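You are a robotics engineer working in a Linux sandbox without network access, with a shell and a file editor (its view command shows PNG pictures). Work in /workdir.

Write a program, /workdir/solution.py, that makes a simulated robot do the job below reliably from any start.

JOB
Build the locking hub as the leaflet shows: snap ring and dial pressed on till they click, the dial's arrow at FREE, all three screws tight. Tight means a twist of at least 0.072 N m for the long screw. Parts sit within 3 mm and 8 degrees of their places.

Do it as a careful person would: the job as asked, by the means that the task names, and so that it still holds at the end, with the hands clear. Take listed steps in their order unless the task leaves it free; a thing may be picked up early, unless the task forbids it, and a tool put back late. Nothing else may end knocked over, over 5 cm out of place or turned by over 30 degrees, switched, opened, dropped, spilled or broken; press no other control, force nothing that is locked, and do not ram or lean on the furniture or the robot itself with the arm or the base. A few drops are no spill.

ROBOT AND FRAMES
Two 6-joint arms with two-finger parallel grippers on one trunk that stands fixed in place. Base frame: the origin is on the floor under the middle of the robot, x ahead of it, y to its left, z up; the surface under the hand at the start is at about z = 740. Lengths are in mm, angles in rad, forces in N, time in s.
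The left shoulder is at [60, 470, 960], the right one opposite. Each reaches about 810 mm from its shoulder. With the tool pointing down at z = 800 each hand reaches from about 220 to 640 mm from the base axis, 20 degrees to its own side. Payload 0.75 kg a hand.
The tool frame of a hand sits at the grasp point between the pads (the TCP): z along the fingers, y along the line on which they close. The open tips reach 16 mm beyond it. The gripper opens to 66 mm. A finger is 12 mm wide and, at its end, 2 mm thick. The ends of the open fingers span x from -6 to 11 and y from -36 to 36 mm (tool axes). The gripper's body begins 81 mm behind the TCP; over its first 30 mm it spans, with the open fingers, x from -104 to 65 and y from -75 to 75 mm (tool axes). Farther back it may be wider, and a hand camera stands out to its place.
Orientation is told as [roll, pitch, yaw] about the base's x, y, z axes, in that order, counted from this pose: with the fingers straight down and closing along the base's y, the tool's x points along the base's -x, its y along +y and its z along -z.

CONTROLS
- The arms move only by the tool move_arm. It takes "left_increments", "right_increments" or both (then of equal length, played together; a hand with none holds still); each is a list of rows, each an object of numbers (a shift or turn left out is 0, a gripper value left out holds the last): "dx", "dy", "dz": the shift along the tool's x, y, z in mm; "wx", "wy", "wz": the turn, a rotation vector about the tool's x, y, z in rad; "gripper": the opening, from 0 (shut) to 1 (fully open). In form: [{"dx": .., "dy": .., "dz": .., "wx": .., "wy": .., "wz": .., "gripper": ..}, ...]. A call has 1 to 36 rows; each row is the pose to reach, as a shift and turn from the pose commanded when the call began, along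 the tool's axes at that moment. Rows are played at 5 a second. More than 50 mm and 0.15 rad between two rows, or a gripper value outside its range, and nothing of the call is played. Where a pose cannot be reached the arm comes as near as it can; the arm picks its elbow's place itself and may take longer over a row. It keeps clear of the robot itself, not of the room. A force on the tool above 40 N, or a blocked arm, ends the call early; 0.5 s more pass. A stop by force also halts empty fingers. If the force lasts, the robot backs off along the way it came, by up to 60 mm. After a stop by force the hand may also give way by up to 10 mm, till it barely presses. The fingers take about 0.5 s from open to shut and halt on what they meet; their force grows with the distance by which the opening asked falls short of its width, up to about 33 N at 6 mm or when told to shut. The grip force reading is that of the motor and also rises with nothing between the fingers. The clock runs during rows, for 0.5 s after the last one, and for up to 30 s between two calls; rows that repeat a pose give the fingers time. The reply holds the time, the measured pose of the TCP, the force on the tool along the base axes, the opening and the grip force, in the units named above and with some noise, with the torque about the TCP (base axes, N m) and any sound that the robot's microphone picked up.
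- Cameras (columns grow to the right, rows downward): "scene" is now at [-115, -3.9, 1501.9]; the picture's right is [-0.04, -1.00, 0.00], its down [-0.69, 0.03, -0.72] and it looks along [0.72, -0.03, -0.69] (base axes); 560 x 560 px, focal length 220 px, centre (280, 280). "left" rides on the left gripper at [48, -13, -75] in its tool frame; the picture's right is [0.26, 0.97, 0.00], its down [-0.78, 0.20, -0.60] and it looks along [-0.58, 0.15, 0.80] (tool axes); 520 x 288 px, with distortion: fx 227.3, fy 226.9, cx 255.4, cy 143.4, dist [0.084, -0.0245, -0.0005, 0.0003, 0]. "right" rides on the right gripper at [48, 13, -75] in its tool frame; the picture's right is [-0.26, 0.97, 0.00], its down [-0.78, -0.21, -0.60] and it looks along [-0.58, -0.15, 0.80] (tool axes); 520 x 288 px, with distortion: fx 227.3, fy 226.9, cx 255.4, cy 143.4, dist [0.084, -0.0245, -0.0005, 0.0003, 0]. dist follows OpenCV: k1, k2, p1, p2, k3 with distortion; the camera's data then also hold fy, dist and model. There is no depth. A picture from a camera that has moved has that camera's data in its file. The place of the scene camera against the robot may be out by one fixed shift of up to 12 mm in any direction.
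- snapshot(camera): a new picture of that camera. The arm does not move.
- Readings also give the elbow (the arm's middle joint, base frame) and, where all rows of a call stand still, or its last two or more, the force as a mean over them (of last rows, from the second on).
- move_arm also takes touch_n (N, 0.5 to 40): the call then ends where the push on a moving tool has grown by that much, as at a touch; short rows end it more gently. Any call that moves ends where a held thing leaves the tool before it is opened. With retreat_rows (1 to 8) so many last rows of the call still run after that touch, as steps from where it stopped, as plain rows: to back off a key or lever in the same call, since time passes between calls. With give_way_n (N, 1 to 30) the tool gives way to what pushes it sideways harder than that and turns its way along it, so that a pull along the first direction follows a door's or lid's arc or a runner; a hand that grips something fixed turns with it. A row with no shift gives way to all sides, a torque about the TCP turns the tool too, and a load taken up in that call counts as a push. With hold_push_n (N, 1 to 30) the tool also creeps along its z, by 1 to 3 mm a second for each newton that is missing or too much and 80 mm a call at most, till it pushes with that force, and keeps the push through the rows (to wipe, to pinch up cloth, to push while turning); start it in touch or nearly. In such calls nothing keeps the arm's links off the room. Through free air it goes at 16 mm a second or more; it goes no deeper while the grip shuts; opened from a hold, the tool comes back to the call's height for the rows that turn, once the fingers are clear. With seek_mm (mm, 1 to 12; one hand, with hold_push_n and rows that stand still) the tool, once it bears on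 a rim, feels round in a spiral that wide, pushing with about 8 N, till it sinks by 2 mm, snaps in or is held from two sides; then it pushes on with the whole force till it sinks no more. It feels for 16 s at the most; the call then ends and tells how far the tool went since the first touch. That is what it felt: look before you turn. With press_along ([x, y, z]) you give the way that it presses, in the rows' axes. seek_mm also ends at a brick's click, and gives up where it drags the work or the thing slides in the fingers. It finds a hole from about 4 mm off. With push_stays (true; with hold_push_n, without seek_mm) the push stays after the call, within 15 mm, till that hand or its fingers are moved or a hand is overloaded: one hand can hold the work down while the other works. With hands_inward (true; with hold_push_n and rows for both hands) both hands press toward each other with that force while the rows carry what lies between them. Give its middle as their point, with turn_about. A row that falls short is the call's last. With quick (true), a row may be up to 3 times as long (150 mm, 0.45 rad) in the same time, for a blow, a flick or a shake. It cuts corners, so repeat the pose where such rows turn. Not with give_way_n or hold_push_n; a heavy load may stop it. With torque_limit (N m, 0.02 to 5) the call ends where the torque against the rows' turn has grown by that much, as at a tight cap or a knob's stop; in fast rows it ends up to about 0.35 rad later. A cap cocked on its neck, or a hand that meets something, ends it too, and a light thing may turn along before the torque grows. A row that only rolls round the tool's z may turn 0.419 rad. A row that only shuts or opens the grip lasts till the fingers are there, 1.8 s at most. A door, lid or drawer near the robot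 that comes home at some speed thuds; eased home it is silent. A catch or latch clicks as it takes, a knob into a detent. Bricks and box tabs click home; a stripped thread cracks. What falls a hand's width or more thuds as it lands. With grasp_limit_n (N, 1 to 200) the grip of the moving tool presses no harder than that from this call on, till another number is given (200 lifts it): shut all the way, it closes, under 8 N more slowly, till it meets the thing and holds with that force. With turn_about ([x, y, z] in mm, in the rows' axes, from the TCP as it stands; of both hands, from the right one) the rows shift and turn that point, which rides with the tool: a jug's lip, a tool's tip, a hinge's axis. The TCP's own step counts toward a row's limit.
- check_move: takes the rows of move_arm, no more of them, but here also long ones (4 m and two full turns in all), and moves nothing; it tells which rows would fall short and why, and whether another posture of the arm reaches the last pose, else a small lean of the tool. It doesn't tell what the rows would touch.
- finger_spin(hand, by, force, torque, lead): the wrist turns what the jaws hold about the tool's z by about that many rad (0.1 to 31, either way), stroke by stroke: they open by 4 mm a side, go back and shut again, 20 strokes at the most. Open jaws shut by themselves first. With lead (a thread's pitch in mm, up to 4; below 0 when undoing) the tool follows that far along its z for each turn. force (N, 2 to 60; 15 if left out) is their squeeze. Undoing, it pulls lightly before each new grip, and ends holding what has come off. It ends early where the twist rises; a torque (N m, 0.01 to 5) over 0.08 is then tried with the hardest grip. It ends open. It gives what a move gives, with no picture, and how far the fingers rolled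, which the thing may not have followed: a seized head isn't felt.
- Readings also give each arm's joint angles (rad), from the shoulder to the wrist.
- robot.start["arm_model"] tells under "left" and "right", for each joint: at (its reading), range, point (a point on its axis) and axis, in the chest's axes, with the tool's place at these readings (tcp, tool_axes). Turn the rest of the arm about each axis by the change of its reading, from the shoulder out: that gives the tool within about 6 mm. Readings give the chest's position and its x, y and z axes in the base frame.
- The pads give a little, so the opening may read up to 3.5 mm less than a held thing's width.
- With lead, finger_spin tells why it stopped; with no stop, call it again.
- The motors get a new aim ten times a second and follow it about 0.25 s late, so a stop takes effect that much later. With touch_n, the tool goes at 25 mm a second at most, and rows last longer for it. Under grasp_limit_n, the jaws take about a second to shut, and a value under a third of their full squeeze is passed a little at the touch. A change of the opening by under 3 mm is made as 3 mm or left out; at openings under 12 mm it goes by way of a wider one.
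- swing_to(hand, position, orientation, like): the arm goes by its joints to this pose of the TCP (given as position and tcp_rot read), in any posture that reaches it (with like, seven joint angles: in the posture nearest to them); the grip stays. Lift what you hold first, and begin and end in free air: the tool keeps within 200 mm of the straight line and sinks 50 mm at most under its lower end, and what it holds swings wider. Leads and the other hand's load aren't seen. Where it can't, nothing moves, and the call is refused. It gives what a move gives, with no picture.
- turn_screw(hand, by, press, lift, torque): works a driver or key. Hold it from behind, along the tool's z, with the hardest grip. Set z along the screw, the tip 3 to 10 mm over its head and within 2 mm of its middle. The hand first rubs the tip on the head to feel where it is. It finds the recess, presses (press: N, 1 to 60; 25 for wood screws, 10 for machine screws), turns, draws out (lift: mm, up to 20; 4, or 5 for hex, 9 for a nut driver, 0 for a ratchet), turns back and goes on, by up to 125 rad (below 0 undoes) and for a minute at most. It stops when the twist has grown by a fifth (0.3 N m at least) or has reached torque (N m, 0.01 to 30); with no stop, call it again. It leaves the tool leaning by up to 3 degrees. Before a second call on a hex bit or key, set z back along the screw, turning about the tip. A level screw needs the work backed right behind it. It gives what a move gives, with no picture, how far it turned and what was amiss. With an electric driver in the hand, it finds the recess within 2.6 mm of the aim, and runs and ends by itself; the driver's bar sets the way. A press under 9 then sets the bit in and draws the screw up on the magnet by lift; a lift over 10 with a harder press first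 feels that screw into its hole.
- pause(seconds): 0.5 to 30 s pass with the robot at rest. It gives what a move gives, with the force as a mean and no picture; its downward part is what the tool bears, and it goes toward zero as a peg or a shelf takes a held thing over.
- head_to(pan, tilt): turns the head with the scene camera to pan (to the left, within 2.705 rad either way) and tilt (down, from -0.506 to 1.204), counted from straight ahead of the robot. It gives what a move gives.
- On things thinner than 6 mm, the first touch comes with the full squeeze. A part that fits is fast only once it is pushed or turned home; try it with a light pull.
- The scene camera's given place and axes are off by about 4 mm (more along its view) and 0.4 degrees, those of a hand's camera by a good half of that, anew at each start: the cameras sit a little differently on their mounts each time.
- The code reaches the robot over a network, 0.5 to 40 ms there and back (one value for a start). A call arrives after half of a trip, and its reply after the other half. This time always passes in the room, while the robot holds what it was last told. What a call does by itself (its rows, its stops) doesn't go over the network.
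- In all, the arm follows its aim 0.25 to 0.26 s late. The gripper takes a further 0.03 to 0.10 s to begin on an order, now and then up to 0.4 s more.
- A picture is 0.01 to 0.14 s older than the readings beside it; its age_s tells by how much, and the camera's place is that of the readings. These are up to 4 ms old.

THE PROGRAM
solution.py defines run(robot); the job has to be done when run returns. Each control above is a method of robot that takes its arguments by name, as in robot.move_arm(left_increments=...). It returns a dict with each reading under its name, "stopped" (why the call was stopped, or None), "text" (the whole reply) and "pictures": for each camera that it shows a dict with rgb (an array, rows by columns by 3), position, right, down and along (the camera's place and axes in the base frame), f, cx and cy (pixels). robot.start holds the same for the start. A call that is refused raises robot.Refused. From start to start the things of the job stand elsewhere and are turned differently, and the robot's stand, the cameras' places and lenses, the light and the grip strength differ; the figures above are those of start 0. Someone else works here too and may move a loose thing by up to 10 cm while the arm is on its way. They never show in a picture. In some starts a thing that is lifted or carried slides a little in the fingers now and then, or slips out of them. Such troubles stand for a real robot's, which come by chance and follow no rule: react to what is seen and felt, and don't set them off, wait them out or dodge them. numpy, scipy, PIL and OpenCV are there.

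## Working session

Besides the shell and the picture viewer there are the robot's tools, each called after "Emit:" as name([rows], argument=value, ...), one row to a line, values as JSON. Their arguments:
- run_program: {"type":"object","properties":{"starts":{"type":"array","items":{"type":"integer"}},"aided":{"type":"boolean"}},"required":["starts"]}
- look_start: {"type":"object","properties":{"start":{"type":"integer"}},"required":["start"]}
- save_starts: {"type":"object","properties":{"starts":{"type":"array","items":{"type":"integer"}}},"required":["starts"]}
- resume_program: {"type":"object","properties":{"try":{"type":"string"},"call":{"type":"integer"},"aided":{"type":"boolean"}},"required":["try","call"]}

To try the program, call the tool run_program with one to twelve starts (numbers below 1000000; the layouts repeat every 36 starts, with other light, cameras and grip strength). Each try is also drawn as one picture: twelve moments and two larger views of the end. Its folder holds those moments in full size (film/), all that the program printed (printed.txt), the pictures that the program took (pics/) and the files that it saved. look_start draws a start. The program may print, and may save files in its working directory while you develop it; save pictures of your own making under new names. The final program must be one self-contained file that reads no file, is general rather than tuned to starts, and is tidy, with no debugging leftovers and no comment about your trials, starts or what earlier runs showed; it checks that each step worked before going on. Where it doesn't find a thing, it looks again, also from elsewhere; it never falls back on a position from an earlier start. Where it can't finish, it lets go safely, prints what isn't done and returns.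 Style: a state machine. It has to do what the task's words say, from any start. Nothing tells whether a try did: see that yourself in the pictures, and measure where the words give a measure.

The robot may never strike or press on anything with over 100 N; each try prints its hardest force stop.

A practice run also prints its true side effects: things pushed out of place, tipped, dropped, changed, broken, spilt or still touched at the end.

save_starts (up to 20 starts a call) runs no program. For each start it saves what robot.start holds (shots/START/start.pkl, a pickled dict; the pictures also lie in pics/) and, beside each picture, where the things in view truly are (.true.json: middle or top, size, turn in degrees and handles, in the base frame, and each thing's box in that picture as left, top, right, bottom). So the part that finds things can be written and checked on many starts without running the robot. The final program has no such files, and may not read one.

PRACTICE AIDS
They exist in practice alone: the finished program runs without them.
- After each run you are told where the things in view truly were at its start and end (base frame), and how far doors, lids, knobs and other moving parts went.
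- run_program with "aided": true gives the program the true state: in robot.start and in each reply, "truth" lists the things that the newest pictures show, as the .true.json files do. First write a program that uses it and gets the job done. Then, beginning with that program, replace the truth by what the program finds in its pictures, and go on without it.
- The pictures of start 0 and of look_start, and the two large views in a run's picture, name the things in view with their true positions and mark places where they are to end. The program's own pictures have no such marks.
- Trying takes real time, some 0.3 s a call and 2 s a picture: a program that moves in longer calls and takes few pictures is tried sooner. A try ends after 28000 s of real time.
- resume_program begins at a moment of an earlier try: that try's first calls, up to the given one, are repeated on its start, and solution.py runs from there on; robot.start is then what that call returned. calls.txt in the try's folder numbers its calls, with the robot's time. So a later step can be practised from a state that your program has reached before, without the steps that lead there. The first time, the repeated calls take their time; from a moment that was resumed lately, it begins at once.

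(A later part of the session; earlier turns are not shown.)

```bash
cd /workdir && wc -l src/*.py && cat src/a_math.py src/b_kin.py src/c_arm.py
```

```text
   123 src/a_math.py
   109 src/b_kin.py
   229 src/c_arm.py
    84 src/d_camera.py
   295 src/d_fit.py
   151 src/e_shapes.py
   176 src/f_plan.py
   404 src/h_work.py
   286 src/i_survey.py
   659 src/k_job.py
  2516 total
from itertools import product

import cv2
import numpy as np
from scipy import ndimage
from scipy.optimize import least_squares
from scipy.spatial.distance import cdist
from scipy.spatial.transform import Rotation

UP = np.array([0.0, 0.0, 1.0])
TABLE = 740.0


# ---------------------------------------------------------------- geometry

def rot_x(a):
    c, s = np.cos(a), np.sin(a)
    return np.array([[1.0, 0, 0], [0, c, -s], [0, s, c]])


def rot_y(a):
    c, s = np.cos(a), np.sin(a)
    return np.array([[c, 0, s], [0, 1.0, 0], [-s, 0, c]])


def rot_z(a):
    c, s = np.cos(a), np.sin(a)
    return np.array([[c, -s, 0], [s, c, 0], [0, 0, 1.0]])


def rot_exp(w):
    return cv2.Rodrigues(np.asarray(w, float))[0]


def rot_log(R):
    return Rotation.from_matrix(R).as_rotvec()


def pose(p=(0, 0, 0), R=None):
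    T = np.eye(4)
    T[:3, 3] = p
    if R is not None:
        T[:3, :3] = R
    return T


def inv(T):
    return pose(-T[:3, :3].T @ T[:3, 3], T[:3, :3].T)


def apply(T, P):
    return np.asarray(P, float) @ T[:3, :3].T + T[:3, 3]


def carry(T, P):
    """Points in each of many poses."""
    return np.einsum("...ij,pj->...pi", T[..., :3, :3], P[:, :3]) + T[..., None, :3, 3]


def shifted(T, d):
    T = T.copy()
    T[..., :3, 3] += d
    return T


def twist(x):
    """The small motion given by a shift and a rotation vector."""
    return pose(x[:3], rot_exp(x[3:]))


def untwist(T):
    return np.r_[T[:3, 3], rot_log(T[:3, :3])]


def adjoint(T):
    """Carries small motions from the axes of frame T into the axes that T is given in."""
    R = T[:3, :3]
    return np.block([[R, np.cross(T[:3, 3], R.T).T], [np.zeros((3, 3)), R]])


def wrap(a, period=2 * np.pi):
    return (a + period / 2) % period - period / 2


def unit(v):
    return v / np.maximum(np.linalg.norm(v, axis=-1, keepdims=True), 1e-9)


def norm(v):
    return float(np.linalg.norm(v))


def ranked(options):
    """The choices of (cost, choice) pairs, the cheapest first."""
    return [choice for _, choice in sorted(options, key=lambda option: option[0])]


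def best_of(options):
    """Of (score, choice) pairs, the one that scores highest."""
    return max(options, key=lambda option: option[0], default=(0.0, None))


def polar(r, angle, z=0.0):
    return np.array([r * np.cos(angle), r * np.sin(angle), z])


def yaw_of(T):
    return float(np.arctan2(T[1, 0] - T[0, 1], T[0, 0] + T[1, 1]))


def tilt_of(T):
    return float(np.arccos(np.clip(T[2, 2], -1, 1)))


def lying(T):
    return tilt_of(T) > 1.0


def turn_between(a, b):
    """The shortest rotation that takes direction a to direction b."""
    axis = np.cross(a, b)
    return rot_exp(unit(axis) * np.arctan2(norm(axis), a @ b))



# ---------------------------------------------------------------- kinematics

TOOL_DOWN = np.diag([-1.0, 1.0, -1.0])
UPPER_ARM = np.array([59.55, 0.0, 300.0])
FOREARM = 300.0
HAND = 199.75
FULL_STRETCH = 598.0
EASY_LOW = np.array([-2.9, -1.7, 0.2, -2.6, 0.2, -2.93])
EASY_HIGH = np.array([2.9, 1.19, 2.98, 2.6, 2.08, 2.93])
WRIST_SAG = 8e-3
STIFFNESS = np.array([60.0, 280.0, 270.0, 55.0, 110.0, 6.0])


def tool_axes(heading, lean):
    """Fingers pointing down and, by `lean`, forward along `heading`; they close on a level line."""
    return rot_z(heading) @ rot_y(-lean) @ TOOL_DOWN


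def heading_of(T):
    return float(np.arctan2(-T[0, 1], T[1, 1]))


class Chain:
    """The joints of one arm.

    `offsets` holds what the six readings and the shoulder's place are out by, and `trim` the small motion
    that is still to be added where the hand is at work.
    """

    def __init__(self, side):
        self.sign = 1.0 if side == "right" else -1.0
        self.shoulder = np.array([60.0, -470.0 * self.sign, 960.0])
        self.offsets, self.trim = np.zeros(9), np.eye(4)

    def nominal(self, q):
        A = rot_z(self.sign * q[0]) @ rot_y(q[1])
        elbow = self.shoulder + A @ UPPER_ARM
        A = A @ rot_y(q[2])
        wrist = elbow + FOREARM * A[:, 2]
        A = A @ rot_z(self.sign * q[3]) @ rot_y(q[4]) @ rot_z(self.sign * q[5])
        return pose(wrist + HAND * A[:, 2], A)

    def solve(self, T):
        """The joints that give nominal poses, or the stretched arm that comes nearest to them."""
        x, y, z = np.moveaxis(T[..., :3, 3] - HAND * T[..., :3, 2] - self.shoulder, -1, 0)
        upper, bend, d = norm(UPPER_ARM), np.arctan2(UPPER_ARM[0], UPPER_ARM[2]), np.sqrt(x * x + y * y + z * z)
        lift = np.arccos(np.clip((upper ** 2 + d * d - FOREARM ** 2) / (2 * upper * d), -1, 1))
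        q0, q1 = np.arctan2(y, x), np.arctan2(np.hypot(x, y), z) - lift - bend
        q2 = np.arccos(np.clip((d * d - upper ** 2 - FOREARM ** 2) / (2 * upper * FOREARM), -1, 1)) + bend
        c, s, cc, ss = np.cos(q0), np.sin(q0), np.cos(q1 + q2), np.sin(q1 + q2)
        forearm = np.array([[c * cc, s * cc, -ss], [-s, c, 0 * c], [c * ss, s * ss, cc]])
        M = np.einsum("ik...,...kj->ij...", forearm, T[..., :3, :3])
        return np.stack([self.sign * q0, q1, q2, self.sign * np.arctan2(M[1, 2], M[0, 2]),
                         np.arccos(np.clip(M[2, 2], -1, 1)), self.sign * np.arctan2(M[2, 1], -M[2, 0])], -1)

    def error(self, q):
        """True joints less read joints: the offsets, and the wrist giving under the hand's weight."""
        A = rot_y(q[1] + q[2]) @ rot_z(self.sign * q[3])
        moment = np.cross(A @ [np.sin(q[4]), 0, np.cos(q[4])], -UP)
        sag = WRIST_SAG * np.array([0, 0, 0, self.sign * moment @ A[:, 2], moment @ A[:, 1], 0])
        return self.offsets[:6] + sag

    def true_pose(self, q):
        return self.trim @ shifted(self.nominal(q + self.error(q)), self.offsets[6:])

    def joints(self, T):
        """The joint readings at which the tool truly has this pose."""
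        q = self.solve(shifted(inv(self.trim) @ T, -self.offsets[6:]))
        return q - self.error(q - self.offsets[:6])

    def strain(self, q, point, force, torque):
        """How far the motors' aims must lead the joints to bear on a point of the tool (N and N m, base axes)."""
        T, load = self.nominal(q), np.zeros(6)
        for joint, nudge in enumerate(1e-5 * np.eye(6)):
            S = self.nominal(q + nudge)
            load[joint] = (apply(S, point) - apply(T, point)) @ force / 1000 + rot_log(S[:3, :3] @ T[:3, :3].T) @ torque
        return load / 1e-5 / STIFFNESS

    def azimuth(self, point):
        return float(np.arctan2(point[1] - self.shoulder[1], point[0] - self.shoulder[0]))

    def stretch(self, T):
        return np.linalg.norm(T[..., :3, 3] - HAND * T[..., :3, 2] - self.shoulder - self.offsets[6:], axis=-1)

    def slack(self, T):
        """How far poses lie within the arm's easy range, in mm; below zero they lie outside."""
        q, stretch = self.solve(shifted(T, -self.offsets[6:])) - self.offsets[:6], self.stretch(T)
        joints = np.minimum(q - EASY_LOW, EASY_HIGH - q).min(-1)
        return np.minimum(np.minimum(FULL_STRETCH - stretch, stretch - 190.0), 200.0 * joints)

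    def raised(self, T, level):
        """A pose over T at this height at least, drawn toward the shoulder as far as the reach needs."""
        T = shifted(T, UP * max(level - T[2, 3], 0))
        inward = polar(-2.0, self.azimuth(T[:3, 3] - HAND * T[:3, 2]))
        while self.stretch(T) > FULL_STRETCH + 2.0:
            T = shifted(T, inward)
        return T

    def leant(self, T, point):
        """Pose T, tipped about a point of the tool as far as the reach needs."""
        centre = apply(T, point)
        R = rot_exp(polar(0.01, self.azimuth(centre) - np.pi / 2))
        for _ in range(30):
            if self.stretch(T) < FULL_STRETCH + 3.0:
                break
            T = pose(centre + R @ (T[:3, 3] - centre), R @ T[:3, :3])
        return T


# ---------------------------------------------------------------- arms

OPENING = 66.0
ROW_KEYS = ("dx", "dy", "dz", "wx", "wy", "wz")
FRICTION = np.array([0.0022, 0.014, 0.006, 0.002, 0.003, 0.003])
REVERSAL = np.array([0.0008, 0.004, 0.002, 0.0015, 0.0015, 0.0015])
STICKING = np.array([0.004, 0.018, 0.015, 0.012, 0.015])
OUT_OF_REACH = "out of reach"
PINCH = np.array([3.0, 0.0, 14.0])


class Trouble(Exception):
    """A step did not work out."""


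class Arm(Chain):
    """Drives one arm to true poses.

    Each joint trails its motor's aim by a band of friction, so the aim leads in the way that the joint is
    to go. What is left of the miss after a free move goes into `command`, the pose believed commanded.
    """

    def __init__(self, robot, side):
        super().__init__(side)
        self.robot, self.side = robot, side
        self.mount, self.blank = nominal_mount(self.sign), None
        self.way = np.zeros(6)
        self.held, self.partner, self.heard = None, None, False
        self.rest = pose([300, -400 * self.sign, 980], tool_axes(0.2 * self.sign, 0))
        self.read(robot.start)
        self.goal = self.q.copy()
        self.command = self.nominal(self.q)

    def read(self, reply):
        roll, pitch, yaw = reply[self.side + "_tcp_rot"]
        self.q = self.solve(pose(reply[self.side + "_position"], rot_z(yaw) @ rot_y(pitch) @ rot_x(roll) @ TOOL_DOWN))
        self.tool = self.true_pose(self.q)
        self.width = float(reply[self.side + "_gripper_width"])
        self.squeeze = float(reply[self.side + "_finger_force"])
        self.force = np.array(reply[self.side + "_wrist_force"], float)
        self.reply = reply
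        self.heard |= any(line.startswith("heard") and ("snap" in line or "click" in line)
                          for line in reply["text"].splitlines())

    def rows(self, poses):
        """Poses as rows, whose turns run on past half a circle."""
        steps = [np.zeros(6)]
        for T in poses:
            step = untwist(inv(self.command) @ T)
            other_way = np.r_[step[:3], step[3:] - 2 * np.pi * unit(step[3:])]
            steps.append(min((step, other_way), key=lambda row: norm((row - steps[-1])[3:])))
        return [dict(zip(ROW_KEYS, map(float, step))) for step in steps[1:]]

    def can_follow(self, path):
        """Whether the robot finds a list of joint readings in reach, and clear of itself."""
        rows = self.rows([self.nominal(q) for q in path[::-1 - len(path) // 36][::-1]])
        return "fall short" not in self.robot.check_move(**{self.side + "_increments": rows})["text"]

    def play(self, aims, opening=None, **options):
        """Plays poses as rows; tells why they were stopped, if they were."""
        poses = [self.command]
        for T in aims:
            step = untwist(inv(poses[-1]) @ T)
            n = int(np.ceil(max(norm(step[:3]) / 47.0, norm(step[3:]) / 0.14, 1e-6)))
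            poses += [poses[-1] @ twist(step * k / n) for k in range(1, n)] + [T]
        for first in range(1, len(poses), 36):
            chunk = poses[first:first + 36]
            rows = self.rows(chunk)
            if opening is not None:
                rows[0]["gripper"] = float(np.clip(opening / OPENING, 0, 1))
            self.read(self.robot.move_arm(**{self.side + "_increments": rows}, **options))
            self.partner.read(self.reply)
            self.command = chunk[-1]
            stopped = self.reply["stopped"] or "as far as the arm can" in self.reply["text"] and OUT_OF_REACH
            if stopped:
                self.goal, self.command = self.q.copy(), self.nominal(self.q)
                return stopped
        return None

    def follow(self, path, opening=None, free=True, **options):
        """Runs through a list of joint readings. `free` tells that the tool touches nothing at the end."""
        aims, last = [], self.q if free else self.goal
        for q in path:
            turning = np.where(np.sign(q - last) == self.way, True, abs(q - last) > REVERSAL)
            self.way, last = np.where(turning, np.sign(q - last), self.way), np.where(turning, q, last)
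            aims.append(self.nominal(q + FRICTION * self.way))
        self.goal = path[-1]
        stopped = self.play(aims, opening, **options)
        if free and not stopped:
            here, wanted = self.nominal(self.q), self.nominal(self.goal)
            shift, turn = here[:3, 3] - wanted[:3, 3], rot_log(here[:3, :3] @ wanted[:3, :3].T)
            shift *= 0.5 + 0.5 * abs(shift) / (abs(shift) + 3.0)
            turn *= 0.4 + 0.5 * norm(turn) / (norm(turn) + 0.02)
            self.command = pose(self.command[:3, 3] + shift, rot_exp(turn) @ self.command[:3, :3])
        return stopped

    def line_path(self, start, end, speed):
        """Joint readings along a straight line, `speed` mm apart at most."""
        shift, turn = end[:3, 3] - start[:3, 3], rot_log(start[:3, :3].T @ end[:3, :3])
        n = int(np.ceil(max(norm(shift), 300.0 * norm(turn)) / speed - 1e-6))
        return [self.joints(pose(start[:3, 3] + shift * k / n, start[:3, :3] @ rot_exp(turn * k / n)))
                for k in range(1, n + 1)]

    @staticmethod
    def joint_path(start, end, speed=42.0):
        """Joint readings from one posture to another, easing in and out."""
        n = int(np.ceil((abs(end - start) * [650, 650, 450, 300, 350, 300]).max() / speed)) + 2
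        steps = np.cumsum(np.minimum(np.minimum(np.arange(1, n + 1), np.arange(n, 0, -1)), 3.0))
        return [start + (end - start) * s / steps[-1] for s in steps]

    def line(self, T, speed=20.0, opening=None, free=True, **options):
        path = self.line_path(self.tool if free else self.true_pose(self.goal), T, speed)
        return self.follow(path or [self.joints(T)], opening, free, **options)

    def miss(self, T, point):
        """By how much a point that rides on the tool is off the place where pose T would put it."""
        return apply(self.tool, point) - apply(T, point)

    def lead_in(self, T, point, drop, up):
        """A move of the joints that ends at a pose, coming down with a slight turn so that none of them sticks."""
        centre, turns = apply(T, point), [rot_exp(0.03 * unit(np.array(v) - 1.0)) for v in np.ndindex(3, 3, 3)]
        starts = np.array([pose(centre + up * drop + R @ (T[:3, 3] - centre), R @ T[:3, :3]) for R in turns])
        moves = self.joints(T) - np.array([self.joints(S) for S in starts])
        slip = np.minimum(abs(moves[:, :5]) / STICKING, 1.3)
        overreach = np.maximum(self.stretch(starts) - FULL_STRETCH - 3.0, 0)
        return moves[(slip.min(1) + 0.2 * slip.mean(1) - overreach).argmax()]

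    def approach(self, T, point, within, short=3.0, drop=14.0, up=UP):
        """Comes down toward a pose, again and again till a point of the tool stops close over its place.

        Gives the joint readings on this way as a function of the height over the pose.
        """
        q, move = self.joints(T), self.lead_in(T, point, drop, up)

        def way(height):
            return q - move * height / drop

        for k in range(6):
            if self.follow([way(1.1 * drop)] * 3 + [way(height) for height in np.linspace(drop, short, 6)[1:]]):
                raise Trouble("the hand met something on its way down")
            miss = self.miss(self.true_pose(self.goal), point)
            if norm(miss[:2]) < within + 0.1 * k and abs(miss[2]) < 1.0 + 0.3 * k:
                break
        say('   approach', k, miss @ rot_z(self.azimuth(T[:3, 3])))
        return way

    def sink(self, T, point, until, most):
        """Goes down over a pose till a point of the tool is `until` over its place, or `most` N move it no farther."""
        height, push = self.miss(T, point)[2], 0.0
        while height > until and push <= most:
            if push:
                stopped = self.press(shifted(T, UP * (height - 1.0)), point, -UP * push, rows=2)
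            else:
                stopped = self.line(shifted(T, UP * max(height - 6.0, until - 3.0)), 2.5, free=False)
            before, height = height, self.miss(T, point)[2]
            say('    push %.0f' % push, self.miss(T, point) @ rot_z(self.azimuth(T[:3, 3])), 'F', np.round(self.force @ rot_z(self.azimuth(T[:3, 3]))), 'w', self.width, extra(self.reply)[:80])
            if stopped:
                break
            push = max(push - 3.0, 0.0) if before - height > (0.7 if push else 2.5) else push + 3.0
        return height

    def relax(self):
        """Takes the load off the tool where it stands."""
        self.press(self.tool, PINCH, [0, 0, 0], rows=2)

    def rise(self, by):
        if self.line(self.raised(self.tool, self.tool[2, 3] + by), 6.0):
            raise Trouble("the hand did not come up freely")

    def press(self, T, point, force, torque=(0, 0, 0), rows=1, **options):
        """Aims at a pose, and beyond it by as much as gives this load at a point of the tool and no other."""
        self.goal = self.joints(T)
        lead = FRICTION * self.way + self.strain(self.goal, point, np.array(force, float), np.array(torque, float))
        start, aim = self.solve(self.command), self.goal + lead
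        return self.play([self.nominal(start + (aim - start) * k / rows) for k in range(1, rows + 1)], **options)

    def sweep(self, poses, point, force, **options):
        """Runs through poses while a point of the tool bears on something with this force."""
        aims = []
        for q in map(self.joints, poses):
            strain = self.strain(q, point, force, np.zeros(3))
            self.way, self.goal = np.sign(np.where(abs(q - self.goal) > REVERSAL, q - self.goal, strain)), q
            aims.append(self.nominal(q + strain + FRICTION * self.way * np.where(self.way * strain < 0, 0.6, 1.0)))
        return self.play(aims, **options)

    def unwind(self):
        """If the wrist has flipped over, lifts the hand and bends the wrist back by way of a straight one."""
        q = np.delete(self.reply[self.side + "_joint angles"], 2)
        if q[4] < 0:
            stops = [q, q - [0, 0.3, 0, 0, 0, 0], *[np.array([0.2, -0.3, 2.3, 0, bend, 0]) for bend in (-0.3, 0.3)]]
            self.follow([q for a, b in zip(stops, stops[1:]) for q in self.joint_path(a, b)])

    def grip(self, opening, rows=3, **options):
        return self.play([self.command] * rows, opening, **options)

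    def set_trim(self, trim):
        self.trim = twist(untwist(trim))
        self.tool = self.true_pose(self.q)

    def holds(self):
        """Whether the part that was taken is still between the fingers."""
        return bool(self.held) and self.squeeze > 4.0 and abs(self.width - self.held.width) < 2.0 + 0.1 * self.held.width

    def sees(self, T, P):
        """Which points the camera would see past the open fingers from pose T."""
        return self.blank.clear(self.blank.pixels(apply(inv(T @ self.mount), P)))

    def hulls(self):
        """The corners of the fingers' pieces, and of those of the hand behind them."""
        fingers = [points for hull in FINGER_HULLS for points in on_fingers(hull, self.width)]
        return [apply(self.tool, points) for points in fingers + HAND_HULLS]

    def learn_camera(self):
        """Measures how the camera sits on the hand, by the open fingers in its picture."""
        score, mount = fit_mount(self.robot.snapshot(camera=self.side)["pictures"][self.side], self.sign, self.width)
        say('mount', self.side, round(score, 2))
        if score > 0.5:
            self.mount = mount
        self.blank = self.look()
        return score > 0.5

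    def look(self, *others):
        """A picture from the hand's camera, with its own fingers and these other hands masked."""
        picture = Picture(self.robot.snapshot(camera=self.side)["pictures"][self.side], self.tool @ self.mount, self.side)
        for hull in self.hulls()[:-len(HAND_HULLS)] + [hull for other in others for hull in other.hulls()]:
            picture.cover(hull)
        return picture
```

```bash
cd /workdir; cat b.sh; cat tmp/dev.py; cat tmp/x24.py; cat tmp/x27.py
```

```text
#!/bin/bash
# dev build: ./b.sh tmp/xN.py
cd /workdir; cat src/*.py tmp/dev.py "$@" > solution.py; python3 -m py_compile solution.py && echo built


import pickle as _pk, time as _time, os, copy
np.set_printoptions(precision=2, suppress=True, linewidth=220)
DEG = np.array([1, 1, 1, 57.3, 57.3, 57.3])
class Rec:
    """dev wrapper: counts calls, keeps replies"""
    def __init__(s, robot, n=0):
        s._r = robot; s.n = n; s.start = robot.start; s.Refused = robot.Refused; s.truth = robot.start.get('truth') or []; s.t = 0; s.last = None
        global REC; REC = s
    def __getattr__(s, name):
        if name.startswith('_'): raise AttributeError(name)
        f = getattr(s._r, name)
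        def call(**kw):
            r = f(**kw); s.n += 1; s.last = r; s.t = r.get('t', s.t)
            if r.get('truth'): s.truth = r['truth']
            if r.get('stopped'): say('  [%d] STOPPED: %s' % (s.n, r['stopped'][:150]))
            elif name != 'snapshot' and extra(r).strip() and 'every row' not in r['text']: say('  [%d] TEXT: %s' % (s.n, extra(r)[:160]))
            return r
        return call
def extra(r):
    skip = ('t:', 'left_', 'right_', 'chest', 'head pan', 'right joints', 'left joints', 'stops so far')
    return ' | '.join(l for l in r['text'].split('\n') if not l.startswith(skip))
_out = open('dbg.txt', 'w'); _t0 = _time.time()
def say(*a):
    print(*a, file=_out); _out.flush()
PICS = []
_look = Arm.look
def look(self, *others):
    p = _look(self, *others); r = REC.last
    p.index = len(PICS); PICS.append(0)
    with open('pics.pkl', 'ab') as f:
        _pk.dump(dict(side=self.side, pic=r['pictures'][self.side], place=p.pose.copy(), tool=self.tool.copy(), q=self.q.copy(), width=self.width,
                      truth=r.get('truth'), call=REC.n, mount=self.mount.copy(), blocked=np.packbits(p.blocked)), f)
    return p
Arm.look = look
def shape_name(sh): return next((k for k, v in globals().items() if v is sh), None)
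def note(fit):
    with open('fits2.pkl', 'ab') as f:
        for p in fit.poses:
            if isinstance(p, Picture):
                shown = {t for (q, t) in fit.matches if q is p}
                _pk.dump((p.index, fit.poses[p], [(shape_name(t.shape), T, t in shown) for t, T in fit.poses.items() if not isinstance(t, Picture)]), f)
def note_pose(p, shape, T):
    with open('fits2.pkl', 'ab') as f: _pk.dump((p.index, p.pose, [(shape_name(shape), T, True)]), f)
_follow = Arm.follow
def follow(self, path, opening=None, free=True, **o):
    q0 = self.q.copy(); r = _follow(self, path, opening, free, **o)
    with open('moves.pkl', 'ab') as f:
        _pk.dump(dict(side=self.side, q0=q0, goal=path[-1], q=self.q.copy(), way=self.way.copy(), n=len(path), free=free, stop=r, force=self.force, call=REC.n,
                      err=self.tool[:3, 3] - self.true_pose(path[-1])[:3, 3], cmd=self.command.copy()), f)
    return r
Arm.follow = follow
def tpose(t):
    return pose([*t['centre'][:2], t['foot_top_z'][0]], rot_z(np.radians(t['yaw']) + np.pi / 2))
def truth_of(w, part, T):
    ts = sorted([t for t in REC.truth if t['name'] == part.name], key=lambda t: norm(np.array(t['centre'][:2]) - T[:2, 3]))[:1]
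    return ' '.join('TRUE %d %d z%d..%d yaw %d tilt %d' % (*t['centre'][:2], *t['foot_top_z'], t['yaw'] + 90, t['tilt']) for t in ts)
class _P(_pk.Pickler):
    def persistent_id(s, o):
        if isinstance(o, Rec): return ('rec',)
        if isinstance(o, Shape) and shape_name(o): return ('g', shape_name(o))
        if isinstance(o, type) and globals().get(o.__name__) is o and o.__module__ == Job.__module__: return ('g', o.__name__)
class _U(_pk.Unpickler):
    def persistent_load(s, i): return REC if i[0] == 'rec' else globals()[i[1]]
def mark_point(w, tag):
    with open('ck_%s.pkl' % tag, 'wb') as f: _P(f).dump((REC.n, w))
    say('== %s call %d t %.0f real %.0f' % (tag, REC.n, REC.t, _time.time() - _t0))
def restore(robot, path):
    Rec(robot); n, w = _U(open(path, 'rb')).load(); REC.n = n
    w.arms[0].partner, w.arms[1].partner = w.arms[::-1]
    for p, q in zip(w.parts, list_parts() if len(w.parts) == 14 else []): p.__dict__.update({k: v for k, v in q.__dict__.items() if k not in ('pose', 'mate', 'owed', 'untried', 'tight', 'pressed', 'low')})
    return w
def drive(w, state, stop=None, most=12, limit=9000):
    import traceback
    n = 0
    while state and not (stop and stop(w, state)):
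        try: state = state()
        except (Trouble, REC.Refused, np.linalg.LinAlgError) as t:
            say('TROUBLE', type(t).__name__, t, 'in', state.__name__, 'setbacks', w.setbacks, 't', round(REC.t)); n += 1; w.setbacks += 1
            if not isinstance(t, Trouble): say(traceback.format_exc()[-900:])
            state = w.recover if w.setbacks < PATIENCE + 8 else None
            if n > most: print('too many troubles'); break
        except Exception:
            say('CRASH', traceback.format_exc()[-1500:]); print('crash'); break
        if _time.time() - _t0 > limit: print('out of time'); break
    say('END t %.0f real %.0f fitted %d tight %d troubles %d' % (REC.t, _time.time() - _t0, len(w.fitted), 3 - len(w.slack_screws()), n))
    print('fitted %d troubles %d' % (len(w.fitted), n))
def run(robot):
    w = Job(Rec(robot))
    drive(w, w.prepare, None, most=14, limit=9000)
def run(robot):
    w = Job(Rec(robot))
    seen = []
    def stop(w, state):
        seen.append(state.__name__); say('STATE', state.__name__)
        if w.floors and not w.fitted:
            screws = [p for p in w.parts if p.shape is SCREW]
            w.parts = screws[:2] + [w.parts[-1]] + [p for p in w.parts[:-1] if p not in screws[:2]]
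            screws[2].tight = True
            for k, s in enumerate(screws[:2]):
                s.mate = BASE; s.pose = w.goal(s, s.seat); s.owed = 0; s.cross = 0.3 * k; w.fitted.append(s)
        if state == w.choose and 'stow' in seen and 'run_down' not in seen and seen.count('study') > 1:
            for s in w.fitted: s.owed, s.cross = 2.0, None
        return seen.count('run_down') > 0 and state != w.run_down and seen[-2] == 'run_down'
    drive(w, w.prepare, stop, most=3, limit=1800)
```

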